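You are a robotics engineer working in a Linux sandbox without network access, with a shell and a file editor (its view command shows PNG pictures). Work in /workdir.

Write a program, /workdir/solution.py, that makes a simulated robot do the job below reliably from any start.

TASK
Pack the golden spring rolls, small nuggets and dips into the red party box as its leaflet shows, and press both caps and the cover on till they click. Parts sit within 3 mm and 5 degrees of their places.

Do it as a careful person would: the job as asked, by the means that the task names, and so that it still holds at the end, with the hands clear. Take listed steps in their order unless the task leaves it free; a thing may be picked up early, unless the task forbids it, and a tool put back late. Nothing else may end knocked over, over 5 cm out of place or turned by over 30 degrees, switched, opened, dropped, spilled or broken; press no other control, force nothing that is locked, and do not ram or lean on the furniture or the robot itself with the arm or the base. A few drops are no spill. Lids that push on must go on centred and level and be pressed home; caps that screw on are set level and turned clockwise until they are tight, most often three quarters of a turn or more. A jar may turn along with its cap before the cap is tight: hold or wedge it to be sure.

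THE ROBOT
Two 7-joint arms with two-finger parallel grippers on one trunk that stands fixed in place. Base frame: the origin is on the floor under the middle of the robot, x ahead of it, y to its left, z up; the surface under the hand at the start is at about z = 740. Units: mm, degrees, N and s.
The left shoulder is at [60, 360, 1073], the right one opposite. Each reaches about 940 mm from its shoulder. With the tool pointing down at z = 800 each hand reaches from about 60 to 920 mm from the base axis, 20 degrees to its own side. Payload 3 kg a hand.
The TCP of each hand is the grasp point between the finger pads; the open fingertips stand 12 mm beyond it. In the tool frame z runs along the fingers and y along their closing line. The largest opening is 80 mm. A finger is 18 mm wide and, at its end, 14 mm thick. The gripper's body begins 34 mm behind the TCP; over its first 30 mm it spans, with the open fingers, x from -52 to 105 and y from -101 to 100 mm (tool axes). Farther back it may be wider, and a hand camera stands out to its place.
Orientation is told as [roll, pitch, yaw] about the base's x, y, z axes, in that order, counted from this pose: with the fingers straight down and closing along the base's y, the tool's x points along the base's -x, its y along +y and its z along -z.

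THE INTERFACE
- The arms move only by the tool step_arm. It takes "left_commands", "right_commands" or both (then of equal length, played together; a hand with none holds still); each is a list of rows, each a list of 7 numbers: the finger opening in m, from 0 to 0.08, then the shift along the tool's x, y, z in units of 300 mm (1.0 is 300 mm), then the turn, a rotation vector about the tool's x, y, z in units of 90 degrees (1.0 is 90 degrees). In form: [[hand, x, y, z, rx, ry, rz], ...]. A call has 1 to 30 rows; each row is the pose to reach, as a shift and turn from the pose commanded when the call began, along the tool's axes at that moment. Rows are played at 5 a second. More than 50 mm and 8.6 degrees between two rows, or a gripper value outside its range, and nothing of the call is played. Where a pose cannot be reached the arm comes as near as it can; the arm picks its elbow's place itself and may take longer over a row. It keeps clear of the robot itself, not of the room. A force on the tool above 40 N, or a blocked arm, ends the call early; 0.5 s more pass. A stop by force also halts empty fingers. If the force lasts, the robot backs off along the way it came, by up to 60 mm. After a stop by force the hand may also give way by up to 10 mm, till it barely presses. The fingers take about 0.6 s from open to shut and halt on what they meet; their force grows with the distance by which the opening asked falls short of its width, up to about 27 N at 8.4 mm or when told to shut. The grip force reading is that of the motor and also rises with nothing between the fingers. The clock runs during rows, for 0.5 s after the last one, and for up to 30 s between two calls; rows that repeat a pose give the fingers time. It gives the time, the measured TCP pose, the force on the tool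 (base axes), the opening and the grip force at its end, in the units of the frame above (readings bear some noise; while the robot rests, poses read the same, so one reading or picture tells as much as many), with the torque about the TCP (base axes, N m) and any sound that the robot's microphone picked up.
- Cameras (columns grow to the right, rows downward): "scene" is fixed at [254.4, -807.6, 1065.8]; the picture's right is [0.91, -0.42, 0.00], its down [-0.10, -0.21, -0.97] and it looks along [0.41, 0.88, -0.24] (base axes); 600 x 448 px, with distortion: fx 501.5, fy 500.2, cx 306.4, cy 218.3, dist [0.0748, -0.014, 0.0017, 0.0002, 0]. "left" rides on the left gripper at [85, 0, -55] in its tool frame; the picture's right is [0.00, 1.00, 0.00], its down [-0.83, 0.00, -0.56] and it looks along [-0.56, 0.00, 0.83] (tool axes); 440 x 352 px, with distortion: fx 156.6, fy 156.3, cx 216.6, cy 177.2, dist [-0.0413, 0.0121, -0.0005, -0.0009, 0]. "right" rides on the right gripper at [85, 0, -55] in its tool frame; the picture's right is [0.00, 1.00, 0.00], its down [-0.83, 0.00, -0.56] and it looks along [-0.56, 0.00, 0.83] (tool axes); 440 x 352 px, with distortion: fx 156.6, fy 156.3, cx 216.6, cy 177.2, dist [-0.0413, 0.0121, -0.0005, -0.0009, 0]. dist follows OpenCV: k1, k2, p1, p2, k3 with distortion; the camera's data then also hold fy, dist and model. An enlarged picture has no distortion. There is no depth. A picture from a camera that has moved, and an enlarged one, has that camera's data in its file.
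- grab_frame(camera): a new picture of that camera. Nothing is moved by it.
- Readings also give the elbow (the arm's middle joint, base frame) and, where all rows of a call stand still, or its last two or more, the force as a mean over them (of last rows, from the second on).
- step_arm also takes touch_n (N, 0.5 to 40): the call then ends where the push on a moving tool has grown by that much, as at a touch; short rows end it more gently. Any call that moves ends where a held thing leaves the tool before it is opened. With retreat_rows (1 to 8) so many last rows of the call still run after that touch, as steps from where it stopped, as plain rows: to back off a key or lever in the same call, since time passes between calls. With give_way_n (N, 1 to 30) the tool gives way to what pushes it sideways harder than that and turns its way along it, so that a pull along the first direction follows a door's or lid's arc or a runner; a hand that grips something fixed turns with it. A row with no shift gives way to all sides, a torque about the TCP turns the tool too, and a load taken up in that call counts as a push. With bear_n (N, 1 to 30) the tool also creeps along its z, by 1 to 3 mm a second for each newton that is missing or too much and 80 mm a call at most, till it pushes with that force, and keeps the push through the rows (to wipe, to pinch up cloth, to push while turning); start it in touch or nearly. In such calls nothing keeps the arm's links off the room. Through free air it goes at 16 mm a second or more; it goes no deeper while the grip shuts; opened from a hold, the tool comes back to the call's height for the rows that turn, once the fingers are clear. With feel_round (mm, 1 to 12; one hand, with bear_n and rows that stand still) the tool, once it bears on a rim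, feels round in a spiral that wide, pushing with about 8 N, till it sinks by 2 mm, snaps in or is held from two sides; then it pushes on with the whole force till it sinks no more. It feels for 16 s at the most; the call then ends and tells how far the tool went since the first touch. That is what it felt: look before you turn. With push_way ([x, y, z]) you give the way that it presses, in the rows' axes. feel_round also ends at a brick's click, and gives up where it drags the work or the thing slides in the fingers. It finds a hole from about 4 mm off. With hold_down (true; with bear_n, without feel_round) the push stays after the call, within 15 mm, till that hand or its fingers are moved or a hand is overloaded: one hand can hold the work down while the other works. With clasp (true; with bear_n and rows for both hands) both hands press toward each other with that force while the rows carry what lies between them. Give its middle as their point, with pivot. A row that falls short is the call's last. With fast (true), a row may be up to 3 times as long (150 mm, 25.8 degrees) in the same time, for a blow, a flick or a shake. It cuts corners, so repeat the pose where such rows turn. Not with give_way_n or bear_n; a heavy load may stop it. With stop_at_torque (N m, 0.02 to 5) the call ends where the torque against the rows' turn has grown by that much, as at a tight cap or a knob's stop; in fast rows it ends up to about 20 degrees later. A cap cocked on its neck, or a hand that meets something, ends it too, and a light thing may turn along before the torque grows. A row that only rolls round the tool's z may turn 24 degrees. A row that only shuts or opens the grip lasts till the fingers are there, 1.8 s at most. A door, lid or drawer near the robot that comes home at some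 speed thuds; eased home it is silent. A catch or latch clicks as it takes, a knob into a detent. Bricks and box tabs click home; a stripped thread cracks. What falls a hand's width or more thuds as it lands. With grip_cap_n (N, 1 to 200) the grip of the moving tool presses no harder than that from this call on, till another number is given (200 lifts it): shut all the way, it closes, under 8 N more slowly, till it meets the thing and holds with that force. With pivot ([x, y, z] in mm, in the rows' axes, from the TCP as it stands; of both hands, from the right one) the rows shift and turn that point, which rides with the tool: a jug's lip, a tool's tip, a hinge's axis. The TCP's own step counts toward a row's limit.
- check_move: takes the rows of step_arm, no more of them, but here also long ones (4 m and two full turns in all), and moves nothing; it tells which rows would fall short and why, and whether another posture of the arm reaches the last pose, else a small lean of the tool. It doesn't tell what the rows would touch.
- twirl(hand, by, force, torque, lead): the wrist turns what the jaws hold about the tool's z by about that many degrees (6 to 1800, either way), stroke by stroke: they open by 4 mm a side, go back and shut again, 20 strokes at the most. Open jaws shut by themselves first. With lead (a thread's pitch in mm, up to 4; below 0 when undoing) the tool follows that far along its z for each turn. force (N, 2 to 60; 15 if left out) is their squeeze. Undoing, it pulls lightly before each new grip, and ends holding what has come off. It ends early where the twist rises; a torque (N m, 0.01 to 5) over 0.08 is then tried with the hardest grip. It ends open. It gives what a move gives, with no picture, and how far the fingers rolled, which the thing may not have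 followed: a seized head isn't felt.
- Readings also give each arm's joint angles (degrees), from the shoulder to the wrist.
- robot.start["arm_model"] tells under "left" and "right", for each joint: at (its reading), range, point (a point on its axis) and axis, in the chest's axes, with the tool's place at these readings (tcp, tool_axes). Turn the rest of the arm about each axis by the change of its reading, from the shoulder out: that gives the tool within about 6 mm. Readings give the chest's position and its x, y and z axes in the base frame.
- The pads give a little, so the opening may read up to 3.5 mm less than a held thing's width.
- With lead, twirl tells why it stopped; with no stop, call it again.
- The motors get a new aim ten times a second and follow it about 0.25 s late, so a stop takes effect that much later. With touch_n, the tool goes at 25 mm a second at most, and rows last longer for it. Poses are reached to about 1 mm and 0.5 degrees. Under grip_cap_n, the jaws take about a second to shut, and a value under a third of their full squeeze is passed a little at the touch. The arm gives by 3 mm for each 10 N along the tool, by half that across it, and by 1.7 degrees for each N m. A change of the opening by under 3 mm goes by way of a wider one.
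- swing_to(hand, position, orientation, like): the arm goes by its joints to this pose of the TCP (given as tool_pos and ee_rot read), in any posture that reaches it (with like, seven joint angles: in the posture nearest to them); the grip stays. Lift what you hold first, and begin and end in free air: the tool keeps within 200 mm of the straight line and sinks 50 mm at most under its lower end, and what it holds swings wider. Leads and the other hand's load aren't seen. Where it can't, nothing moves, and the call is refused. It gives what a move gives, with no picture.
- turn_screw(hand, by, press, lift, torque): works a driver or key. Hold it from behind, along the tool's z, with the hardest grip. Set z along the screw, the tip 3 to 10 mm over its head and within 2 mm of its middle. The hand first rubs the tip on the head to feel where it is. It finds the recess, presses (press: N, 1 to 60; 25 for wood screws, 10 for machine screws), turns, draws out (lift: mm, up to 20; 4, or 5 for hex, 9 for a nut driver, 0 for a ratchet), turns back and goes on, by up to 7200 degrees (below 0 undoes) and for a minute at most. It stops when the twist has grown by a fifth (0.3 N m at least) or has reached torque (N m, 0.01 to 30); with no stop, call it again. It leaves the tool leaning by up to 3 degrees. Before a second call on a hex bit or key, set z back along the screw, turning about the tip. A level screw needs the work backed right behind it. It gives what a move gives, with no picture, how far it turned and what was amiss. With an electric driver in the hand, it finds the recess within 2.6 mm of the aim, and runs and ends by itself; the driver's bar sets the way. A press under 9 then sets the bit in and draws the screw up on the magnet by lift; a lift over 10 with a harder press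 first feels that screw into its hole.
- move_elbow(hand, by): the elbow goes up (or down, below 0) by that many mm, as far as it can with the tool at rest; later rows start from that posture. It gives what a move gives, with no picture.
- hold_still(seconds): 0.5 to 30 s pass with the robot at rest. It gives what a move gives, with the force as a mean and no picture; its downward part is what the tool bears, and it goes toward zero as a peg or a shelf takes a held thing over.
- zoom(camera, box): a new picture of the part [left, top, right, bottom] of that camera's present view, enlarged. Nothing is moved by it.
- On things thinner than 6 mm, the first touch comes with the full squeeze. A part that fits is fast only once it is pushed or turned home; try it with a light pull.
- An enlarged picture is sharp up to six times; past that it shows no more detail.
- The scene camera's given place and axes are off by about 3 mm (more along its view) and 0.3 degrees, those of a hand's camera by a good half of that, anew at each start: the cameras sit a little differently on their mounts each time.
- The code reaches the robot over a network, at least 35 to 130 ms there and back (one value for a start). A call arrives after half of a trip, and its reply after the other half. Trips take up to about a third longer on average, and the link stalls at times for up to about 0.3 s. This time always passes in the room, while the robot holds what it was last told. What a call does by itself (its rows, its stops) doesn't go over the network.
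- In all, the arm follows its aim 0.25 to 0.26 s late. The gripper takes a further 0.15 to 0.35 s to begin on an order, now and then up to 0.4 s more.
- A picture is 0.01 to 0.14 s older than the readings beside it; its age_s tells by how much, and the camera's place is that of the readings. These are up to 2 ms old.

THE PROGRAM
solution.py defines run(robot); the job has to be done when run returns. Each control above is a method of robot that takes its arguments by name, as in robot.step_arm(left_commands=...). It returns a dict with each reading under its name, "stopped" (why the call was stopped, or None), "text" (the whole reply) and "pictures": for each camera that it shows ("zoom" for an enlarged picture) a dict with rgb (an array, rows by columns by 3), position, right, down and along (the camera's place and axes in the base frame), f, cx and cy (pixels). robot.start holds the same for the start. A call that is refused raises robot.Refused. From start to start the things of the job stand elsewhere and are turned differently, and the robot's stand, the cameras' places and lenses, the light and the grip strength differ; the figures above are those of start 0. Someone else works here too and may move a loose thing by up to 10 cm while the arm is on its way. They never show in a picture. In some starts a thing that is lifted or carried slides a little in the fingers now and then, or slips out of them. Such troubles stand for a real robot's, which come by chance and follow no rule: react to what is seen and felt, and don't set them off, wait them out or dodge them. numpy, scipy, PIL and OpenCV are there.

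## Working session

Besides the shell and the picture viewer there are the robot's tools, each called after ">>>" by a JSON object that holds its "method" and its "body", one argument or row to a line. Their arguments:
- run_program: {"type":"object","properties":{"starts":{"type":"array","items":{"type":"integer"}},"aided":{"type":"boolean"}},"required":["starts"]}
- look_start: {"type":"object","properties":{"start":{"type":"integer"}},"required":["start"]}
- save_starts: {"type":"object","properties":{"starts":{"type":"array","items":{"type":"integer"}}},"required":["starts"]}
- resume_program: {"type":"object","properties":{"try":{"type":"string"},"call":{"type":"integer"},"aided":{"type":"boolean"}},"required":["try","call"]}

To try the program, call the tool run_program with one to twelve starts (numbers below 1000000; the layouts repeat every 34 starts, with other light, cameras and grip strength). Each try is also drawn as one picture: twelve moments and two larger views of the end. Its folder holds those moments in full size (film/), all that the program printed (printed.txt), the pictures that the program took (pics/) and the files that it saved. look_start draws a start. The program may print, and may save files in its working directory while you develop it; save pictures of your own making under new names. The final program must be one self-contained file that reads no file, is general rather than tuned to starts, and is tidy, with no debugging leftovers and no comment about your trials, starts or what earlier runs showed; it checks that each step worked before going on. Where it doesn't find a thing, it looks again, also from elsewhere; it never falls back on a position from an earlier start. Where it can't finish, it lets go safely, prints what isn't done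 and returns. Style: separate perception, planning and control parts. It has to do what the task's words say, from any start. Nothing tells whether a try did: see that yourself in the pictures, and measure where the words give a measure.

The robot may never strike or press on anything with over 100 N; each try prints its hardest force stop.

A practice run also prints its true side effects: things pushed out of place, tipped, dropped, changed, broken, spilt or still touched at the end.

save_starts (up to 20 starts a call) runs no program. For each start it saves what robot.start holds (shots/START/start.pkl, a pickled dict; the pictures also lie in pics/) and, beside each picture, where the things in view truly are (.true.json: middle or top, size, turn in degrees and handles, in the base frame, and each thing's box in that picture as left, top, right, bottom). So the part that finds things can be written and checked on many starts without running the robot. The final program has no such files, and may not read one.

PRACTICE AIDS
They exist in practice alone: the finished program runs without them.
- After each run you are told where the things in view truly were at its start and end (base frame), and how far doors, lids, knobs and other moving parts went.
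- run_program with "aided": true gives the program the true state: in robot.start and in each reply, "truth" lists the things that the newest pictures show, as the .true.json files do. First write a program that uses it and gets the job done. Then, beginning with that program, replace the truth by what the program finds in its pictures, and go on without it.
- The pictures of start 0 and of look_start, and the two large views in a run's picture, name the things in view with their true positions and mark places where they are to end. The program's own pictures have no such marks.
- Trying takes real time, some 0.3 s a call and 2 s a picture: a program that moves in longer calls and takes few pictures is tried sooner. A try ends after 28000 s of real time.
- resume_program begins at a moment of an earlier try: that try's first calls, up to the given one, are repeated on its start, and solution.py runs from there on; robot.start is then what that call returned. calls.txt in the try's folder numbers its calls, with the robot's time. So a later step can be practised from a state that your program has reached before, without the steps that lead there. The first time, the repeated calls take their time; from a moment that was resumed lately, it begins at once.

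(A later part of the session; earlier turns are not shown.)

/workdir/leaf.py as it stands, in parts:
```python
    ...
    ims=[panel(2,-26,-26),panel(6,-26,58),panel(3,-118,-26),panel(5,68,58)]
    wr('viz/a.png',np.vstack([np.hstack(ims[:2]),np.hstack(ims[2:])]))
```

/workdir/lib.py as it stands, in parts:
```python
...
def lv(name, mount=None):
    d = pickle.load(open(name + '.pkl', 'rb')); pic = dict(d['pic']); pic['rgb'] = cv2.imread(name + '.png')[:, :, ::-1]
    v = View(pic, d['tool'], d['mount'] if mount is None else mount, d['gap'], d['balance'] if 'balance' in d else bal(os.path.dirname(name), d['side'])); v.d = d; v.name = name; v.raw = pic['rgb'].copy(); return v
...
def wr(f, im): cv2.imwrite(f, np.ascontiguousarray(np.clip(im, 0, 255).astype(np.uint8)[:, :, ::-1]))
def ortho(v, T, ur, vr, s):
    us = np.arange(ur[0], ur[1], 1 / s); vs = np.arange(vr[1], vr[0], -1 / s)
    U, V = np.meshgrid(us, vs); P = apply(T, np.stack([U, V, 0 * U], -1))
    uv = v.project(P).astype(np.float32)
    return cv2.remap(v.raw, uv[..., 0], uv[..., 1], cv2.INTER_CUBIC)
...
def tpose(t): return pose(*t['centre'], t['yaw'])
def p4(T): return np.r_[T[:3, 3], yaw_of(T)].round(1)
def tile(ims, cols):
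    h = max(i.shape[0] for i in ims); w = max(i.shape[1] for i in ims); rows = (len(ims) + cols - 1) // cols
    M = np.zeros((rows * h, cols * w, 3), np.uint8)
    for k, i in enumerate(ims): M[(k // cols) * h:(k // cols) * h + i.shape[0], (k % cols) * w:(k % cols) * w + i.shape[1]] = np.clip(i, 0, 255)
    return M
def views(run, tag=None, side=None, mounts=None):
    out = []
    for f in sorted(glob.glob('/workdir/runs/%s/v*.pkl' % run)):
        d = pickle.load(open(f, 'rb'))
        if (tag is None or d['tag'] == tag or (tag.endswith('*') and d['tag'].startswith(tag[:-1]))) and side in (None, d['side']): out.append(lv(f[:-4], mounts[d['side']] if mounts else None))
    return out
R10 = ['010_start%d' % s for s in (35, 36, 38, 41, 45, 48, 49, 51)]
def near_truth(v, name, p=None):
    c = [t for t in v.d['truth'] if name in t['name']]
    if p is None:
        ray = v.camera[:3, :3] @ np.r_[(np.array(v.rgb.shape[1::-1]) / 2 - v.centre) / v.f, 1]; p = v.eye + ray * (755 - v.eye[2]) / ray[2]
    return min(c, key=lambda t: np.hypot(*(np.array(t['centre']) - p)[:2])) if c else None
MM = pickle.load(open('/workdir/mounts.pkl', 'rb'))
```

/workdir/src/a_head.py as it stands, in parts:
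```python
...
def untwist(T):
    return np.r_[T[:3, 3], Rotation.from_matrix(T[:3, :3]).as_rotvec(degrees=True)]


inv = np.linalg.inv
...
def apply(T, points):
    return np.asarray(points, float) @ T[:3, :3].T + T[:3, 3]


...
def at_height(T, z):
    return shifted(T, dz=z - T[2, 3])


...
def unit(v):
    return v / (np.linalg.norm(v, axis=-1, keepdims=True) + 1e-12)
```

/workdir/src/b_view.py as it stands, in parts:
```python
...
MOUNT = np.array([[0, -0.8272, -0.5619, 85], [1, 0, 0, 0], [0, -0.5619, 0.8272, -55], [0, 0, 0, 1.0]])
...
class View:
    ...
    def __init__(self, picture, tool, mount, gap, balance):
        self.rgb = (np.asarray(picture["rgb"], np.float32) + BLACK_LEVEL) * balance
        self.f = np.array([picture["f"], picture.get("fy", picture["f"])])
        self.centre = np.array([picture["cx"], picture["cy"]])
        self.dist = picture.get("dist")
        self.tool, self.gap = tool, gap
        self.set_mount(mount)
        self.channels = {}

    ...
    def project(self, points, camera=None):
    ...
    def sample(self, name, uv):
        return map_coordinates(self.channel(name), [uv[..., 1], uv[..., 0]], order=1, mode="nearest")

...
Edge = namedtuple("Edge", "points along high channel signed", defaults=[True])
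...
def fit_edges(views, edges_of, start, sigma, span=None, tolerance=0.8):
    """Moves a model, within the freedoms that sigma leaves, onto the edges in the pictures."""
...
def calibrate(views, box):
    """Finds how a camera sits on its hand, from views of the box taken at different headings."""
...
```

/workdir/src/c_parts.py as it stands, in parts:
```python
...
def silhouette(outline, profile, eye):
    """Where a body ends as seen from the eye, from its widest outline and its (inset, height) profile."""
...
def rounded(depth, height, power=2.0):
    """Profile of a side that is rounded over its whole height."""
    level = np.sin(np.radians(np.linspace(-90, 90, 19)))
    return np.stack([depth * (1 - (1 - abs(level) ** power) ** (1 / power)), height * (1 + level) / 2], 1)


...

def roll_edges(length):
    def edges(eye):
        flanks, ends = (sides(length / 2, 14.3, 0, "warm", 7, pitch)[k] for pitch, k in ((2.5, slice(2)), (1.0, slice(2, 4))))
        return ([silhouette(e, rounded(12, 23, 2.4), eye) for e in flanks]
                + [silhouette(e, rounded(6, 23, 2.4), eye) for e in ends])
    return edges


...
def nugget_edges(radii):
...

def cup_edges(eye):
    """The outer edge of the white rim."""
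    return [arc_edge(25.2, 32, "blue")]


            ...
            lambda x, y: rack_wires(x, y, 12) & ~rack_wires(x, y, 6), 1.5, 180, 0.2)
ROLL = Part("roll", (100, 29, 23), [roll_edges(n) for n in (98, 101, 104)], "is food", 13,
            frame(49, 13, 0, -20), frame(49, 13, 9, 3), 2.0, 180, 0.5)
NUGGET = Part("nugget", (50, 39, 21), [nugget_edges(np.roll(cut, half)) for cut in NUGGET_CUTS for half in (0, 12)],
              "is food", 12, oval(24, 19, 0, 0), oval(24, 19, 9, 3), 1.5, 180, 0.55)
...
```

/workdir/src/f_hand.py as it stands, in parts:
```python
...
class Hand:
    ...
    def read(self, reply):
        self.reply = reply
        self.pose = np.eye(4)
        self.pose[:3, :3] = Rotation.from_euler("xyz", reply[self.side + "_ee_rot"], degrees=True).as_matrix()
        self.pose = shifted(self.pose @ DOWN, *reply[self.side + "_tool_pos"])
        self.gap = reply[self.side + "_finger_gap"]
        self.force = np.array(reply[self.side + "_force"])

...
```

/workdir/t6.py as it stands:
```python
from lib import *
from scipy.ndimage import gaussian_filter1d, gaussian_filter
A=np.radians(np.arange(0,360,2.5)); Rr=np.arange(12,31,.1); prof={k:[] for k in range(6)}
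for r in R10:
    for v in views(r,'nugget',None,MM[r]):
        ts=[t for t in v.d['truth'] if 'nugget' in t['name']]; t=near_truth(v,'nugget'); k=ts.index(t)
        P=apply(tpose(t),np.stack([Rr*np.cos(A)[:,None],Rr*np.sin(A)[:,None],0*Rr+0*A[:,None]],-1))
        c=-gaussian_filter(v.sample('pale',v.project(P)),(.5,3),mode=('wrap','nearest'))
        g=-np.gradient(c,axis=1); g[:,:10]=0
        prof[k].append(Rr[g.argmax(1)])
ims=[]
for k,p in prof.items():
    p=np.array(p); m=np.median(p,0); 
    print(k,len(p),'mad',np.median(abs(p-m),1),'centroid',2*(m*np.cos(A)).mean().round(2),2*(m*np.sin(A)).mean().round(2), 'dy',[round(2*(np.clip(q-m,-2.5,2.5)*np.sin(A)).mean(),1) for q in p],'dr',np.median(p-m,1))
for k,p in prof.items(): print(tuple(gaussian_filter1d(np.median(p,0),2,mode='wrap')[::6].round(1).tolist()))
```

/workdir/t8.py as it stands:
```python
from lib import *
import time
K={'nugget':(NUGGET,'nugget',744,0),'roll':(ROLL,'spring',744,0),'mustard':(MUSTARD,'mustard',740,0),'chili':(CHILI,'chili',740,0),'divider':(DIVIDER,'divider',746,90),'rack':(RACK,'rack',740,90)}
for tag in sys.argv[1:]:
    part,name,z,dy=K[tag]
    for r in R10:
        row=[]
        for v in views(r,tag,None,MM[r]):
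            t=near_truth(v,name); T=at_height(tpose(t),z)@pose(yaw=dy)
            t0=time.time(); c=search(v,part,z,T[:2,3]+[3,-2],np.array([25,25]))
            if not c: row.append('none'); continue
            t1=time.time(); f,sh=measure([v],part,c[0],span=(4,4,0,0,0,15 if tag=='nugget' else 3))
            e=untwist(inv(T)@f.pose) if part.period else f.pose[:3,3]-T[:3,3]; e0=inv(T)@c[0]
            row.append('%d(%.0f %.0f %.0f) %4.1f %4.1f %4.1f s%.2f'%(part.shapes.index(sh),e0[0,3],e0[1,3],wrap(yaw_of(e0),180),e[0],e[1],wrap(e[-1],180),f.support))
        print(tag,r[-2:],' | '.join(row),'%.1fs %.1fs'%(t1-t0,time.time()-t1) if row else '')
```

```bash
cd /workdir && sed -i 's/self.centre = np.array(\[picture\["cx"\], picture\["cy"\]\])/self.centre = np.array([picture["cx"], picture["cy"]]) - 0.5/' src/b_view.py && grep -n "self.centre =" src/b_view.py && cat > t2.py <<'EOF'
from lib import *
M={}
for r in R10:
    M[r]={}; P={}
    for side in ('left','right'):
        vs=views(r,'cal',side); sv=views(r,'survey',side)
        t=[t for t in vs[0].d['truth'] if 'box' in t['name']][0]; b=at_height(tpose(t),740)
        m,f=calibrate(vs+sv[:1],b); M[r][side]=m; P[side]=f.pose
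        per=[untwist(inv(f.pose)@fit_edges([v],box_edges,f.pose,[10,10,0,0,0,5]).pose)[[0,1,5]] for v in vs]
        print(r,side,untwist(inv(MOUNT)@m),p4(f.pose),p4(b),round(f.support,2),np.abs(per).max(0))
pickle.dump(M,open('mounts.pkl','wb'))
EOF
python3 t2.py && python3 t6.py
```

```text
52:        self.centre = np.array([picture["cx"], picture["cy"]]) - 0.5
010_start35 left [-1.42  0.39 -0.32  0.13 -0.01 -0.12] [608.  131.  739.8 -88.6] [608. 131. 740. -89.] 0.9 [0.44 0.38 0.07]
010_start35 right [-1.2   0.39  0.29  0.04 -0.14  0.13] [608.  131.  739.9 -88.7] [608. 131. 740. -89.] 0.91 [0.39 0.15 0.1 ]
010_start36 left [-0.25 -2.36  0.58  0.16  0.02 -0.05] [562.4 118.7 739.8 -87.6] [562. 119. 740. -88.] 0.91 [0.25 0.18 0.17]
010_start36 right [ 1.32  0.02  1.71 -0.08  0.1   0.04] [562.2 118.5 739.8 -87.6] [562. 119. 740. -88.] 0.91 [0.23 0.19 0.09]
010_start38 left [-0.7  -0.56  0.38 -0.11  0.13  0.11] [617.8  98.5 739.8 -89. ] [618.  98. 740. -89.] 0.93 [0.56 0.11 0.11]
010_start38 right [-0.02 -1.33 -4.45 -0.08 -0.06 -0.05] [618.   98.6 739.9 -89. ] [618.  98. 740. -89.] 0.94 [0.5  0.18 0.04]
010_start41 left [-0.28  0.08 -1.81  0.01  0.01 -0.18] [568.3 115.2 739.8 -74.3] [568. 115. 740. -74.] 0.88 [0.42 0.43 0.09]
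010_start41 right [-0.94 -2.91 -1.41  0.03 -0.01 -0.02] [568.4 115.2 739.9 -74.4] [568. 115. 740. -74.] 0.93 [0.63 0.32 0.06]
010_start45 left [-2.22 -0.07 -0.41 -0.1  -0.01  0.17] [553.1 116.5 740.1 -90.8] [553. 116. 740. -91.] 0.95 [0.34 0.13 0.1 ]
010_start45 right [-0.71 -0.12 -0.25  0.07 -0.28  0.03] [553.  116.4 739.9 -90.6] [553. 116. 740. -91.] 0.94 [0.42 0.23 0.06]
010_start48 left [ 1.51  0.22  0.11 -0.12  0.29 -0.09] [567.5  88.8 739.7 -83.2] [568.  89. 740. -83.] 0.93 [0.25 0.24 0.08]
010_start48 right [ 1.41  0.03  3.14  0.05 -0.28 -0.08] [567.7  88.9 740.1 -83.2] [568.  89. 740. -83.] 0.97 [0.27 0.03 0.08]
010_start49 left [-0.83  0.9   0.46 -0.07  0.1  -0.01] [569.8  22.1 739.9 -89.9] [570.  22. 740. -90.] 0.93 [0.37 0.19 0.06]
010_start49 right [ 0.87 -0.25  1.88  0.27  0.07  0.06] [570.   22.2 739.9 -89.9] [570.  22. 740. -90.] 0.97 [0.44 0.07 0.07]
010_start51 left [-1.84  0.01  0.74  0.06  0.02  0.06] [ 573.5   98.6  740.  -104.5] [ 573.   99.  740. -105.] 0.96 [0.24 0.25 0.07]
010_start51 right [ 0.33 -1.16  4.15  0.14 -0.21 -0.02] [ 573.5   98.5  739.9 -104.6] [ 573.   99.  740. -105.] 0.95 [0.22 0.2  0.05]
0 8 mad [0.45 0.45 0.35 0.15 0.6  0.3  0.8  0.2 ] centroid 0.62 0.86 dy [np.float64(0.7), np.float64(0.2), np.float64(0.3), np.float64(0.1), np.float64(-0.1), np.float64(-0.3), np.float64(-1.1), np.float64(-0.3)] dr [ 0.03  0.05 -0.1   0.05  0.03  0.05  0.07 -0.05]
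1 8 mad [0.55 0.4  0.2  0.25 0.15 0.35 0.67 0.15] centroid -0.06 -0.16 dy [np.float64(0.8), np.float64(-0.6), np.float64(0.2), np.float64(0.3), np.float64(0.2), np.float64(0.1), np.float64(-0.9), np.float64(-0.3)] dr [ 0.05  0.   -0.05  0.    0.05 -0.02  0.05 -0.05]
2 8 mad [0.15 0.05 0.25 0.25 0.1  0.25 0.8  0.6 ] centroid 1.3 -0.32 dy [np.float64(0.2), np.float64(-0.1), np.float64(-0.3), np.float64(0.3), np.float64(0.2), np.float64(0.2), np.float64(-1.1), np.float64(-0.5)] dr [-0.02  0.   -0.07  0.    0.    0.05 -0.12 -0.1 ]
3 5 mad [0.8 0.8 0.  0.4 0.4] centroid 0.5 0.5 dy [np.float64(0.9), np.float64(-0.4), np.float64(-0.1), np.float64(-0.6), np.float64(0.6)] dr [0. 0. 0. 0. 0.]
4 6 mad [0.32 0.45 0.65 0.35 0.95 0.15] centroid 0.86 1.5 dy [np.float64(0.5), np.float64(0.4), np.float64(-0.7), np.float64(-0.2), np.float64(-1.0), np.float64(0.3)] dr [-0.05 -0.05  0.05  0.05  0.    0.  ]
5 7 mad [0.1 0.5 0.5 0.2 0.4 0.3 0.3] centroid -0.62 -0.02 dy [np.float64(0.1), np.float64(-0.4), np.float64(0.5), np.float64(-0.3), np.float64(0.3), np.float64(-0.4), np.float64(0.3)] dr [0. 0. 0. 0. 0. 0. 0.]
(24.3, 24.9, 24.6, 23.2, 22.8, 20.1, 18.0, 19.0, 21.1, 22.2, 23.3, 23.9, 24.1, 22.9, 20.1, 19.5, 20.2, 19.8, 19.1, 17.9, 19.5, 21.4, 22.1, 24.0)
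(24.7, 24.3, 24.9, 23.7, 21.9, 19.7, 17.5, 18.1, 17.4, 20.8, 24.3, 24.0, 25.0, 24.8, 24.8, 24.3, 21.0, 19.0, 19.1, 19.5, 19.4, 19.5, 22.2, 25.5)
(25.4, 24.8, 25.1, 25.2, 23.3, 20.2, 17.9, 16.2, 18.3, 21.1, 22.1, 22.1, 24.4, 24.1, 22.2, 20.0, 19.2, 20.1, 20.1, 21.0, 22.8, 23.8, 22.5, 21.7)
(25.5, 24.6, 24.7, 23.8, 19.4, 17.9, 17.8, 19.1, 21.4, 22.8, 25.0, 24.5, 24.0, 22.3, 21.3, 20.1, 19.4, 19.0, 18.5, 18.1, 20.7, 22.7, 23.2, 24.0)
(22.8, 24.3, 25.1, 24.5, 24.4, 19.8, 18.9, 20.3, 23.0, 25.6, 24.7, 23.1, 23.0, 24.4, 19.8, 18.2, 17.0, 18.6, 20.1, 20.5, 20.3, 21.0, 25.0, 25.1)
(26.1, 26.4, 24.1, 19.8, 17.0, 17.7, 18.5, 21.3, 21.6, 21.6, 21.8, 24.8, 23.9, 24.2, 24.2, 23.5, 21.6, 20.2, 18.3, 17.5, 18.1, 21.0, 21.3, 22.1)
```

```bash
cd /workdir && cat t7.py; ls runs; ls runs/010_start35 | head -30; ls runs/008_start0 | head; cat runs/008_start0/calls.txt | head -20
```

```text
from lib import *
for dc in (-.5,0,.5):
  D=[];S=[]
  for r in R10:
   for side in ('left','right'):
    vs=views(r,'cal',side,MM[r])+views(r,'survey',side,MM[r])[:2]
    for v in vs: v.centre=v.centre+dc
    m,f=calibrate(vs,at_height(tpose(near_truth(vs[0],'box')),740))
    e=[untwist(inv(f.pose)@fit_edges([v],box_edges,f.pose,[10,10,0,0,0,5]).pose)[[0,1,5]] for v in vs[:2]]
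    D.append(e[0]-e[1]); S.append(np.r_[p4(f.pose),untwist(inv(MOUNT)@m),f.support])
  S=np.array(S); print(dc,np.mean(D,0),np.std(D,0),'L-R',(S[::2]-S[1::2])[:,:4].std(0),'mean mount',S[:,4:].mean(0),S[:,4:].std(0))
002_start1
003_start0
004_start0
005_start0
006_start0
007_start0
007_start1
007_start2
008_start0
009_start0
010_start35
010_start36
010_start38
010_start41
010_start45
010_start48
010_start49
010_start51
calls.txt
film
film.png
log.txt
pics
printed.txt
solution.py
v001.pkl
v001.png
v002.pkl
v002.png
v003.pkl
v003.png
v004.pkl
v004.png
v005.pkl
v005.png
v006.pkl
v006.png
v007.pkl
v007.png
v008.pkl
v008.png
v009.pkl
v009.png
v010.pkl
v010.png
v011.pkl
v011.png
v012.pkl
calls.txt
film
film.png
log.txt
pics
printed.txt
solution.py
v001.pkl
v001.png
v002.pkl
1 2.8 s step_arm
2 6.3 s step_arm
3 6.4 s grab_frame
4 9.4 s step_arm
5 9.4 s grab_frame
6 14.6 s step_arm
7 14.6 s grab_frame
8 18.6 s step_arm
9 21.6 s step_arm
10 21.6 s grab_frame
11 24.8 s step_arm
12 24.9 s grab_frame
13 30.1 s step_arm
14 30.1 s grab_frame
15 34.2 s step_arm
16 34.2 s grab_frame
17 34.3 s zoom
18 35.5 s step_arm
19 37.1 s step_arm
20 39.5 s step_arm
```

```bash
cd /workdir && cat > t9.py <<'EOF'
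from lib import *
ims=[]
for r in R10[:6]:
    row={}
    for v in views(r,'roll',None,MM[r]):
        ts=[t for t in v.d['truth'] if 'spring' in t['name']]; t=near_truth(v,'spring'); k=ts.index(t)
        row[k]=ortho(v,tpose(t),(-60,60),(-22,22),3)
        if r==R10[0]: print(t)
    ims+=[row.get(k,np.zeros((132,360,3))) for k in range(4)]
wr('viz/a.png',tile(ims,4))
EOF
python3 t9.py
```

```text
{'name': 'golden spring roll', 'centre': [577.0, -112.0, 755.0], 'size': [99.0, 29.0, 23.0], 'yaw': 2.0, 'tilt': 0, 'foot_top_z': [744.0, 767.0]}
{'name': 'golden spring roll', 'centre': [580.0, -160.0, 755.0], 'size': [99.0, 29.0, 23.0], 'yaw': -3.0, 'tilt': 0, 'foot_top_z': [744.0, 767.0]}
{'name': 'golden spring roll', 'centre': [576.0, -208.0, 755.0], 'size': [99.0, 29.0, 23.0], 'yaw': 1.0, 'tilt': 0, 'foot_top_z': [744.0, 767.0]}
{'name': 'golden spring roll', 'centre': [578.0, -256.0, 755.0], 'size': [99.0, 29.0, 23.0], 'yaw': -4.0, 'tilt': 0, 'foot_top_z': [744.0, 767.0]}
```

View /workdir/viz/a.png

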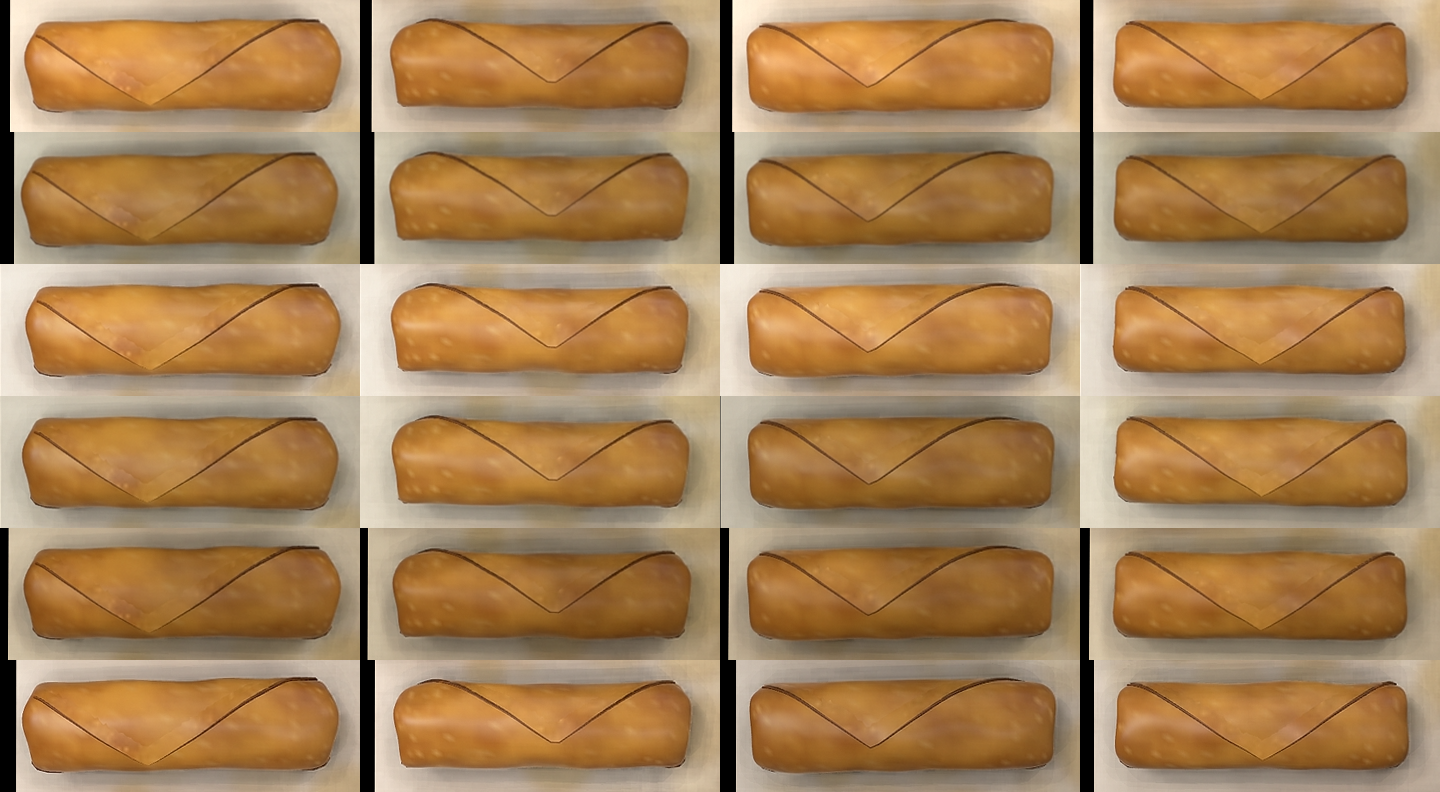

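```bash
cd /workdir && python3 - <<'EOF'
from lib import *
vs=views('008_start0')
print([(v.name[-3:],v.d['tag']) for v in vs])
EOF
cat src/exp1.py
```

```text
[('001', 'cal'), ('002', 'cal'), ('003', 'cal'), ('004', 'cal'), ('005', 'cal'), ('006', 'cal'), ('007', 'pre divider'), ('008', 'pre divider'), ('009', 'held divider'), ('010', 'hover divider'), ('011', 'hover divider'), ('012', 'after divider'), ('013', 'after divider'), ('014', 'pre divider'), ('015', 'pre divider'), ('016', 'held divider'), ('017', 'hover divider'), ('018', 'hover divider'), ('019', 'after divider'), ('020', 'after divider'), ('021', 'pre rack'), ('022', 'pre rack'), ('023', 'held rack'), ('024', 'hover rack'), ('025', 'hover rack'), ('026', 'after rack'), ('027', 'after rack'), ('028', 'pre spring'), ('029', 'pre spring'), ('030', 'held spring'), ('031', 'hover spring'), ('032', 'hover spring'), ('033', 'after spring'), ('034', 'after spring'), ('035', 'pre spring'), ('036', 'pre spring'), ('037', 'held spring'), ('038', 'hover spring'), ('039', 'hover spring'), ('040', 'after spring'), ('041', 'after spring'), ('042', 'pre spring'), ('043', 'pre spring'), ('044', 'held spring'), ('045', 'hover spring'), ('046', 'hover spring'), ('047', 'after spring'), ('048', 'after spring'), ('049', 'pre spring'), ('050', 'pre spring'), ('051', 'held spring'), ('052', 'hover spring'), ('053', 'hover spring'), ('054', 'after spring'), ('055', 'after spring'), ('056', 'pre nugget'), ('057', 'pre nugget'), ('058', 'held nugget'), ('059', 'hover nugget'), ('060', 'hover nugget'), ('061', 'after nugget'), ('062', 'after nugget'), ('063', 'pre nugget'), ('064', 'pre nugget'), ('065', 'held nugget'), ('066', 'hover nugget'), ('067', 'hover nugget'), ('068', 'after nugget'), ('069', 'after nugget'), ('070', 'pre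 nugget'), ('071', 'pre nugget'), ('072', 'held nugget'), ('073', 'hover nugget'), ('074', 'hover nugget'), ('075', 'after nugget'), ('076', 'after nugget'), ('077', 'pre nugget'), ('078', 'pre nugget'), ('079', 'held nugget'), ('080', 'hover nugget'), ('081', 'hover nugget'), ('082', 'after nugget'), ('083', 'after nugget'), ('084', 'pre nugget'), ('085', 'pre nugget'), ('086', 'held nugget'), ('087', 'hover nugget'), ('088', 'hover nugget'), ('089', 'after nugget'), ('090', 'after nugget'), ('091', 'pre nugget'), ('092', 'pre nugget'), ('093', 'held nugget'), ('094', 'hover nugget'), ('095', 'hover nugget'), ('096', 'after nugget'), ('097', 'after nugget'), ('098', 'pre mustard'), ('099', 'pre mustard'), ('100', 'held mustard'), ('101', 'hover mustard'), ('102', 'hover mustard'), ('103', 'after mustard'), ('104', 'after mustard'), ('105', 'pre chili'), ('106', 'pre chili'), ('107', 'held chili'), ('108', 'hover chili'), ('109', 'hover chili'), ('110', 'after chili'), ('111', 'after chili'), ('112', 'caps'), ('113', 'caps'), ('114', 'cover'), ('115', 'cover')]
def run(robot):
    robot = Spy(robot)
    L, R = Hand(robot, 'left'), Hand(robot, 'right')
    T0 = list(DEV['truth'])
    get = lambda n: [tpose(t) for t in T0 if n in t['name']]
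    S = dict(box=at_height(get('party box')[0], 740))
    PARK = dict(left=tool_at(430, 450, 1000), right=tool_at(430, -450, 1000))
    def other(h): return R if h is L else L
    def use(h):
        o = other(h)
        if apart(o.pose, PARK[o.side]) > 20: o.move(at_height(o.aim, max(900, o.aim[2, 3])), PARK[o.side])
    def over(x, y, z, yaw=90, **k): return S['box'] @ tool_at(x, y, z, yaw, **k)
    for h in (R, L):
        use(h); views = []; DEV['tag'] = 'cal'
        for g in (over(0, 30, 190), over(-20, 0, 230, 10), over(20, 0, 230, 170)):
            h.move(g, rest=2); views.append(h.look())
        h.mount, f = calibrate(views, S['box']); S['box'] = at_height(f.pose, 740)
        log(h.side, untwist(inv(MOUNT) @ h.mount), p4(f.pose), f.support)
    def seebox(h):
        v = h.look(); f = fit_part([v], box_edges, S['box'], [10, 10, 0, 0, 0, 5])
        log('box', p4(f.pose), round(f.support, 2), f.spread * 10, v.name); S['box'] = f.pose
    def report(name, near):
        c = [t for t in truths(name)]
        if not c: log('  no truth', name); return
        t = min(c, key=lambda t: np.linalg.norm(np.array(t['centre']) - near[:3, 3]))
        log('  TRUTH', name, 'rel', p4(inv(near) @ tpose(t)), 'tilt', t['tilt'], t['size'], t['centre'])
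        return tpose(t)
    def err(h, g): return untwist(inv(g) @ h.pose)
    def pick(h, name, g, opening, force):
        use(h); DEV['tag'] = 'pre ' + name
        h.move(at_height(h.aim, max(h.aim[2, 3], 860)), at_height(g, 860), opening=80, rest=2)
        h.look(); h.look(g[:3, 3], 2.5)
        h.move(shifted(g, dz=25), opening=opening); e0 = err(h, shifted(g, dz=25)); h.move(g, step=8); log('pick', name, e0, err(h, g), h.force)
        h.fingers(0, grip_cap_n=force); h.fingers(0); log('  grip', h.gap, h.force)
        h.move(shifted(g, dz=20), step=10); h.move(at_height(g, 860)); log('  lifted', h.gap)
        DEV['tag'] = 'held ' + name; h.look(); report(name, h.pose @ DOWN)
    def hover(h, name, goal):
        g = at_height(S['box'] @ goal, 860); h.move(g, rest=2); DEV['tag'] = 'hover ' + name; seebox(h); report(name, h.pose @ DOWN); h.look(h.pose[:3, 3], 2); log('  gap', h.gap)
    def after(h, name, place):
        h.move(at_height(h.aim, 860)); h.move(opening=80, rest=3); DEV['tag'] = 'after ' + name
        h.look((S['box'] @ place)[:3, 3], 2.5); seebox(h); return report(name, S['box'] @ place)
    for x, d in zip((84, -32), sorted(get('divider'), key=lambda p: p[1, 3])):
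        pick(L, 'divider', tool_at(*d[:2, 3], 787, yaw_of(d) + 90), 14, 20)
        goal = tool_at(x, 0, 44, 90); hover(L, 'divider', goal); g = S['box'] @ goal
        L.move(shifted(g, dz=53)); e0 = err(L, shifted(g, dz=53)); L.settle(shifted(g, dz=53)); log('  settle', e0, err(L, shifted(g, dz=53)))
        L.move(shifted(g, dz=-2), step=3, touch_n=4); log('  down', err(L, g), L.force)
        L.fingers(14); after(L, 'divider', pose(x, 0, 25))
    d = get('rack')[0]
    pick(L, 'rack', d @ tool_at(0, 0, 9, 90), 66, 15)
    goal = tool_at(-92, 0, 21, 90); hover(L, 'rack', goal); g = S['box'] @ goal
    L.move(shifted(g, dz=40)); L.settle(shifted(g, dz=40))
    L.move(shifted(g, dz=-2), step=3, touch_n=3); log('  down', err(L, g), L.force)
    L.fingers(59); after(L, 'rack', pose(-92, 0, 12))
    for (h, y, off), d in zip(((L, 57, -2), (L, 19, 0), (R, -57, 2), (R, -19, 0)), sorted(get('roll')[1:], key=lambda p: -p[1, 3])):
        pick(h, 'spring', tool_at(*d[:2, 3], 764, yaw_of(d)), 40, 8)
        goal = tool_at(-92, y + off, 47, 0); hover(h, 'spring', goal); g = S['box'] @ goal
        h.move(shifted(g, dz=25)); h.move(g, step=5, touch_n=3); e0 = err(h, g); h.settle(g); log('  down', e0, err(h, g), h.force)
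        h.fingers(32); log('  open', h.gap, h.force); after(h, 'spring', pose(-92, y, 22.5))
    cells = [(x, y) for y in (56.7, 0, -56.7) for x in (-2, 54)]
    for (x, y), d in zip(cells, get('nugget')):
        h = R
        pick(h, 'nugget', tool_at(*d[:2, 3], 763.5, yaw_of(d)), 52, 8)
        goal = tool_at(x, y, 60.5, 90); hover(h, 'nugget', goal); g = S['box'] @ goal
        h.move(shifted(g, dz=25)); h.move(g, step=5, touch_n=3); e0 = err(h, g); h.settle(g); log('  down', e0, err(h, g), h.force)
        h.fingers(46); log('  open', h.gap, h.force); after(h, 'nugget', pose(x, y, 13.5, 90))
    for name, y in (('mustard', 42.5), ('chili', -42.5)):
        d = get(name)[0]; h = R
        pick(h, name, tool_at(*d[:2, 3], 776, yaw_of(S['box']) + 90), 62, 8)
        goal = tool_at(118, y, 47, 180); hover(h, name, goal); g = S['box'] @ goal
        h.move(shifted(g, dz=25)); h.move(g, step=5, touch_n=3); e0 = err(h, g); h.settle(g); log('  down', e0, err(h, g), h.force)
        h.fingers(53); log('  open', h.gap, h.force); after(h, name, pose(118, y, 19))
    DEV['tag'] = 'caps'; R.move(tool_at(740, -160, 880), rest=2); R.look(); R.look([830, -160, 745], 2.5); log(truths('cap'))
    use(L); DEV['tag'] = 'cover'; L.move(tool_at(670, 490, 900), rest=2); L.look(); L.look([670, 490, 745], 2); log(truths('cover'))
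```

```bash
cd /workdir && python3 - <<'EOF'
from lib import *
ims=[lv('runs/008_start0/v%03d'%n).raw for n in (11,25,32,46,60,81,102,109,111)]
print([i.shape for i in ims])
ims=[cv2.resize(i,(500,400),interpolation=cv2.INTER_AREA) for i in ims]
wr('viz/a.png',tile(ims,3))
EOF
```

```text
[(351, 440, 3), (351, 440, 3), (351, 440, 3), (351, 440, 3), (351, 440, 3), (351, 440, 3), (351, 440, 3), (351, 440, 3), (352, 440, 3)]
```

View /workdir/viz/a.png

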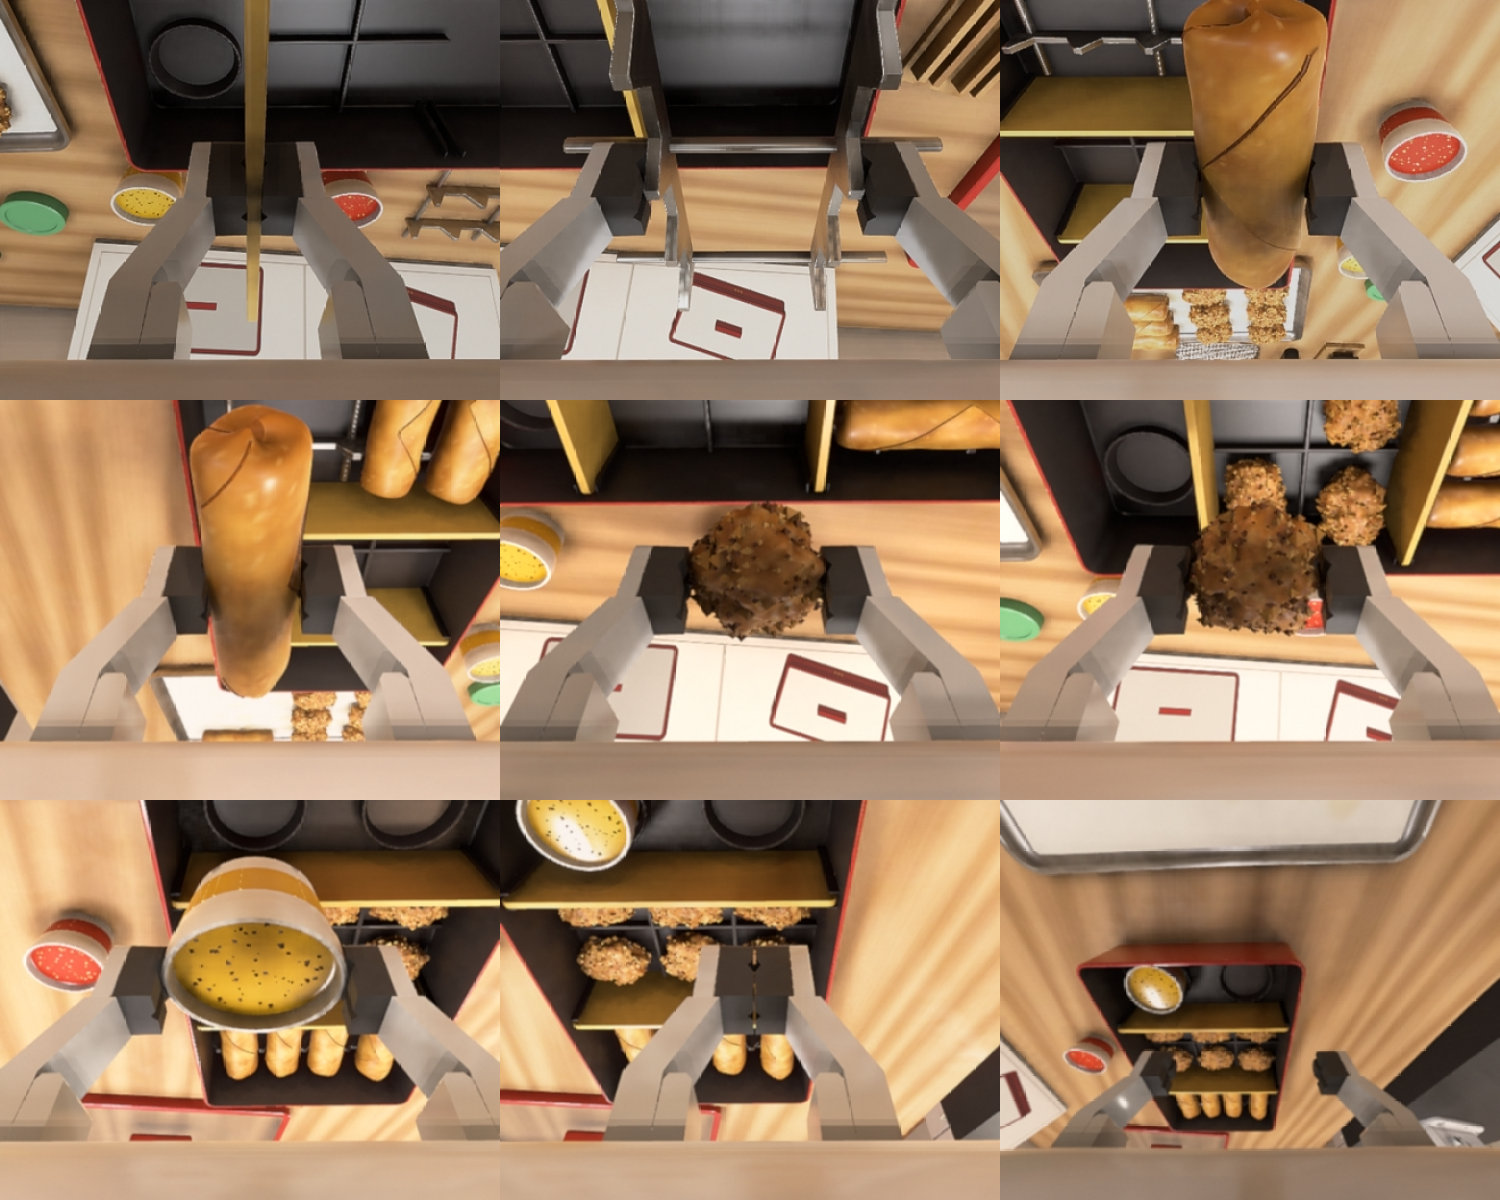

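```bash
cd /workdir && cat > t9.py <<'EOF'
from lib import *
from scipy.ndimage import gaussian_filter1d, gaussian_filter
A=np.radians(np.arange(0,360,2.5)); Rr=np.arange(11,22,.05); prof={k:[] for k in range(4)}
for r in R10:
    for v in views(r,'roll',None,MM[r]):
        ts=[t for t in v.d['truth'] if 'spring' in t['name']]; t=near_truth(v,'spring'); k=ts.index(t)
        if len(ts)!=4: continue
        P=apply(tpose(t),np.stack([3.5*Rr*np.cos(A)[:,None],Rr*np.sin(A)[:,None],0*Rr+0*A[:,None]],-1))
        c=gaussian_filter(v.sample('warm',v.project(P)),(.5,3),mode=('wrap','nearest'))
        g=-np.gradient(c,axis=1); g[:,:10]=0
        prof[k].append(Rr[g.argmax(1)])
for k,p in prof.items():
    p=np.array(p); m=np.median(p,0); print(k,len(p),np.median(abs(p-m),1))
for k,p in prof.items(): print(tuple(gaussian_filter1d(np.median(p,0),1,mode='wrap')[::6].round(1).tolist()))
EOF
python3 t9.py
```

```text
0 8 [0.13 0.31 0.1  0.15 0.18 0.1  0.13 0.03]
1 8 [0.13 0.1  0.08 0.05 0.23 0.25 0.05 0.03]
2 8 [0.08 0.1  0.08 0.05 0.18 0.23 0.3  0.08]
3 8 [0.09 0.03 0.1  0.03 0.21 0.08 0.1  0.08]
(15.1, 15.6, 16.9, 19.3, 17.6, 16.0, 14.7, 15.8, 17.1, 19.1, 16.7, 15.5, 14.9, 15.1, 16.5, 19.3, 17.0, 15.6, 14.4, 14.7, 17.1, 19.3, 16.7, 15.4)
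(14.1, 14.6, 16.1, 18.3, 16.2, 14.2, 13.9, 14.3, 17.4, 18.0, 16.1, 14.7, 14.1, 14.3, 15.8, 18.4, 16.0, 14.6, 13.6, 14.9, 16.2, 18.5, 15.8, 14.4)
(14.5, 15.1, 16.8, 18.8, 17.9, 15.8, 15.1, 15.4, 16.7, 18.7, 16.7, 15.1, 14.4, 14.9, 16.5, 19.0, 18.0, 15.4, 15.2, 15.0, 16.8, 18.9, 16.6, 14.9)
(13.9, 14.4, 16.0, 18.4, 15.8, 15.4, 14.6, 14.7, 16.8, 18.3, 15.8, 14.3, 13.8, 14.4, 16.0, 18.1, 16.3, 14.5, 13.9, 14.9, 16.8, 18.4, 16.1, 14.5)
```

```bash
cd /workdir && python3 - <<'EOF'
import re
s=open('src/c_parts.py').read()
a=s.index('def roll_edges'); b=s.index('def cup_edges')
new='''# The six cuts of nugget and the four folds of roll: tenths of a mm from the middle to the outline, every
# 15 degrees. The rolls' outlines are shortened 3.5 times.
NUGGET_CUTS = (
    "243 249 246 232 228 201 180 190 211 222 233 239 241 229 201 195 202 198 191 179 195 214 221 240",
    "247 243 249 237 219 197 175 181 174 208 243 240 250 248 248 243 210 190 191 195 194 195 222 255",
    "254 248 251 252 233 202 179 162 183 211 221 221 244 241 222 200 192 201 201 210 228 238 225 217",
    "255 246 247 238 194 179 178 191 214 228 250 245 240 223 213 201 194 190 185 181 207 227 232 240",
    "228 243 251 245 244 198 189 203 230 256 247 231 230 244 198 182 170 186 201 205 203 210 250 251",
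    "261 264 241 198 170 177 185 213 216 216 218 248 239 242 242 235 216 202 183 175 181 210 213 221",
)
ROLL_FOLDS = (
    "151 156 169 193 176 160 147 158 171 191 167 155 149 151 165 193 170 156 144 147 171 193 167 154",
    "141 146 161 183 162 142 139 143 174 180 161 147 141 143 158 184 160 146 136 149 162 185 158 144",
    "145 151 168 188 179 158 151 154 167 187 167 151 144 149 165 190 180 154 152 150 168 189 166 149",
    "139 144 160 184 158 154 146 147 168 183 158 143 138 144 160 181 163 145 139 149 168 184 161 145",
)


def food_edges(radii, turn, stretch, height):
    """Edge model of a fried piece with this outline, as it lies or turned by half a turn."""
    angle = np.arange(0, 360, 15)
    corners = np.array(radii.split(), float) / 10 * np.exp(1j * np.radians(angle + turn))
    dense = np.interp(np.arange(0, 360, 3), angle, corners, period=360)
    points = np.stack([stretch * dense.real, dense.imag, 0 * dense.real], 1)
    along = unit(np.roll(points, -3, 0) - np.roll(points, 3, 0))
    outline = Edge(points, along, np.cross((0, 0, 1), along) * (stretch ** -0.5, 1, 1), "warm")
    return lambda eye: [silhouette(outline, rounded(12, height, 2.4), eye)]


'''
s=s[:a]+new+s[b:]
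s=s.replace("[roll_edges(n) for n in (98, 101, 104)]","[food_edges(fold, turn, 3.5, 23) for fold in ROLL_FOLDS for turn in (0, 180)]")
s=s.replace("[nugget_edges(np.roll(cut, half)) for cut in NUGGET_CUTS for half in (0, 12)]","[food_edges(cut, turn, 1, 21) for cut in NUGGET_CUTS for turn in (0, 180)]")
open('src/c_parts.py','w').write(s)
EOF
python3 t8.py roll nugget mustard chili divider rack
```

```text
roll 35 4(2 1 -1)  0.7  0.2 -0.6 s0.83 | 2(-0 1 -1)  0.5  0.3 -0.1 s0.72 | 4(-0 -1 0)  0.7  0.2 -0.3 s0.78 | 6(-0 1 -0)  0.3  0.2 -0.1 s0.68 0.2s 0.3s
roll 36 4(-0 -1 -1) -0.3 -0.4 -0.1 s0.85 | 2(0 1 -1)  0.2  0.1  0.2 s0.73 | 4(-0 -1 0)  0.7 -0.2  0.3 s0.78 | 6(2 1 0)  0.8 -0.1  0.4 s0.75 0.2s 0.3s
roll 38 4(2 1 1)  0.6  0.1 -0.5 s0.83 | 2(-0 1 -2)  0.7  0.1 -0.1 s0.71 | 4(0 1 2)  0.9  0.1 -0.2 s0.72 | 3(-2 1 -1)  1.1  0.2  0.3 s0.69 0.2s 0.3s
roll 41 4(-0 -1 -0) -0.2 -0.2 -1.1 s0.86 | 3(-0 -1 -1)  0.1 -0.4 -0.6 s0.65 | 5(-0 -1 1)  0.2 -0.2 -0.5 s0.72 | 3(0 1 0)  1.3  0.2 -0.2 s0.68 0.2s 0.3s
roll 45 4(0 1 -1)  0.6  0.5 -0.5 s0.85 | 2(0 -1 1)  1.3 -0.3 -0.0 s0.71 | 4(0 1 0)  0.7  0.5  0.0 s0.78 | 3(0 -1 -0)  1.0 -0.4  0.3 s0.67 0.2s 0.3s
roll 48 4(0 1 1)  0.0  0.4  0.0 s0.85 | 2(-0 1 1)  1.9  0.4  0.3 s0.68 | 0(-0 1 -0) -2.0  0.1  0.8 s0.76 | 6(-0 1 -1)  1.2  0.1  0.3 s0.72 0.2s 0.3s
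roll 49 4(-0 -1 -1)  0.1 -0.0 -0.5 s0.83 | 7(0 -1 -1)  0.3 -0.1 -0.0 s0.70 | 0(-0 -1 0) -2.1 -0.6  0.5 s0.67 | 6(2 -1 -0)  1.1 -0.2  0.1 s0.72 0.2s 0.4s
roll 51 4(0 1 1)  0.4  0.2 -0.2 s0.85 | 2(0 -1 1)  0.7 -0.1  0.3 s0.70 | 4(-0 -1 2)  0.9 -0.1  0.2 s0.78 | 3(-0 1 -1)  2.0  0.2  0.6 s0.70 0.2s 0.3s
nugget 35 0(1 1 -1)  0.0  0.5 -0.5 s0.77 | 2(-1 -0 7)  0.0  0.7 -0.2 s0.79 | 4(2 -0 3) -0.1  0.1 -0.1 s0.78 | 8(1 1 -5)  0.1  0.4 -0.1 s0.76 | 10(0 0 10) -0.1  0.0 -0.1 s0.76 0.2s 0.7s
nugget 36 0(1 1 1) -0.5  0.2  0.1 s0.76 | 2(-1 -0 9) -0.0 -0.4  0.1 s0.76 | 4(2 -0 -5) -0.0 -0.1  0.5 s0.82 | 10(-1 0 12) -0.6 -0.4  0.6 s0.76 0.2s 0.7s
nugget 38 0(1 1 -2)  0.4  0.3 -1.1 s0.77 | 2(-1 -0 6) -0.2  0.2 -0.1 s0.80 | 4(0 -0 2) -0.5 -0.2 -0.5 s0.85 | 6(0 2 -11)  0.5  0.9  0.4 s0.86 | 8(1 1 -6) -0.3  0.4  0.1 s0.79 | 10(-1 1 9) -0.4  0.4  0.2 s0.75 0.1s 0.7s
nugget 41 0(1 1 4)  0.1  0.1 -1.0 s0.77 | 2(0 0 9)  0.3  0.3 -0.3 s0.78 | 4(2 -0 -2)  0.1  0.2 -1.3 s0.81 0.1s 0.7s
nugget 45 0(-1 2 -4) -0.7 -0.1 -0.4 s0.76 | 2(-1 -0 14) -0.2  0.2  0.1 s0.78 | 4(2 -0 -0)  0.0  0.0 -0.6 s0.82 | 6(-1 -0 -0) -0.9 -0.4  1.0 s0.82 | 8(1 1 -8) -0.3 -0.7  0.3 s0.76 | 10(0 0 7)  0.2 -0.3  0.3 s0.76 0.1s 0.7s
nugget 48 0(0 -0 1)  0.5 -0.3  0.0 s0.75 | 2(0 0 9)  0.6  0.2  0.0 s0.80 | 4(0 -0 5) -0.3  0.1  0.2 s0.81 | 6(0 0 -5)  0.3 -0.1  1.2 s0.84 | 8(1 1 -13)  0.7 -0.2  0.5 s0.76 | 10(0 0 12)  0.6  0.2  0.6 s0.75 0.1s 0.7s
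nugget 49 0(0 -0 -4)  0.1 -1.0 -0.3 s0.77 | 2(-1 -0 11) -0.0 -0.7 -0.3 s0.80 | 4(2 -2 -0) -0.1 -1.0 -0.1 s0.79 | 6(0 0 -0)  0.1 -0.5  1.0 s0.84 | 8(2 1 -8)  0.9 -0.8  0.1 s0.78 | 10(-1 -0 7)  0.0 -0.4  0.1 s0.77 0.1s 0.7s
nugget 51 0(0 -0 -2)  0.4 -0.3 -0.4 s0.79 | 2(-1 -0 13)  0.1 -0.1 -0.1 s0.77 | 4(2 -0 2)  0.5 -0.5  0.0 s0.81 | 6(0 2 -8)  0.3  0.5  1.3 s0.79 | 8(1 1 -13)  0.4  0.2  0.8 s0.78 | 10(0 0 9)  0.4  0.2  0.4 s0.75 0.2s 0.7s
mustard 35 0(-2 0 -90) -0.2 -0.2  0.0 s1.00 0.0s 0.0s
mustard 36  
mustard 38 0(-0 0 -88) -0.2 -0.3  0.0 s1.00 0.0s 0.0s
mustard 41 0(-2 0 -89)  0.1 -0.1  0.0 s0.99 0.0s 0.0s
mustard 45 0(-2 -0 67)  0.1  0.2  0.0 s1.00 0.0s 0.0s
mustard 48 0(-1 1 65) -0.0  0.3  0.0 s1.00 0.0s 0.0s
mustard 49 0(-0 0 -86)  0.3 -0.3  0.0 s1.00 0.0s 0.0s
mustard 51 0(-1 1 66) -0.7 -0.2  0.0 s1.00 0.0s 0.0s
chili 35 0(0 0 89) -0.4 -0.3  0.0 s0.97 0.0s 0.0s
chili 36 0(-0 0 -69)  0.3 -0.1  0.0 s1.00 0.0s 0.0s
chili 38  
chili 41 0(-0 -1 79) -0.6  0.7  0.0 s0.96 0.0s 0.0s
chili 45 0(0 0 77) -0.0 -0.4  0.0 s0.93 0.0s 0.0s
chili 48  
chili 49  
chili 51 0(0 0 87)  0.1 -0.4  0.0 s0.92 0.0s 0.0s
divider 35 0(-0 0 0)  0.3 -0.0  0.1 s0.99 0.8s 0.1s
divider 36 0(-1 0 0)  0.2  0.3 -0.3 s1.00 0.8s 0.1s
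divider 38 0(-4 0 -0)  0.6  0.1 -0.5 s1.00 0.8s 0.1s
divider 41 0(-0 0 0)  0.5  0.1  0.0 s0.98 0.8s 0.1s
divider 45 0(-0 -1 -0)  0.0 -0.7  0.1 s0.98 0.9s 0.1s
divider 48 0(1 0 -0)  0.7  0.2 -0.5 s1.00 0.9s 0.1s
divider 49 0(-0 1 1)  0.4  0.2 -0.1 s0.90 0.9s 0.1s
divider 51 0(-1 0 -0)  0.4  0.1  0.2 s1.00 0.9s 0.1s
rack 35 0(-1 -1 1) -0.6 -0.6  0.5 s0.56 0.9s 0.3s
rack 36 0(-1 -1 -1) -0.7 -0.6 -0.1 s0.58 0.8s 0.3s
rack 38 0(-3 1 -0) -0.6 -0.1 -0.1 s0.50 0.8s 0.3s
rack 41 0(-3 -1 0) -1.0 -0.8 -0.0 s0.54 0.9s 0.3s
rack 45 0(-1 -1 -0) -0.2 -0.5 -0.3 s0.56 0.7s 0.3s
rack 48 0(-2 -0 -1) -0.7 -0.2  0.1 s0.57 0.9s 0.4s
rack 49 0(-2 -0 -0) -0.6 -0.5  0.0 s0.51 0.9s 0.3s
rack 51 0(-3 -1 -1) -0.9 -0.6 -0.5 s0.66 0.9s 0.3s
```

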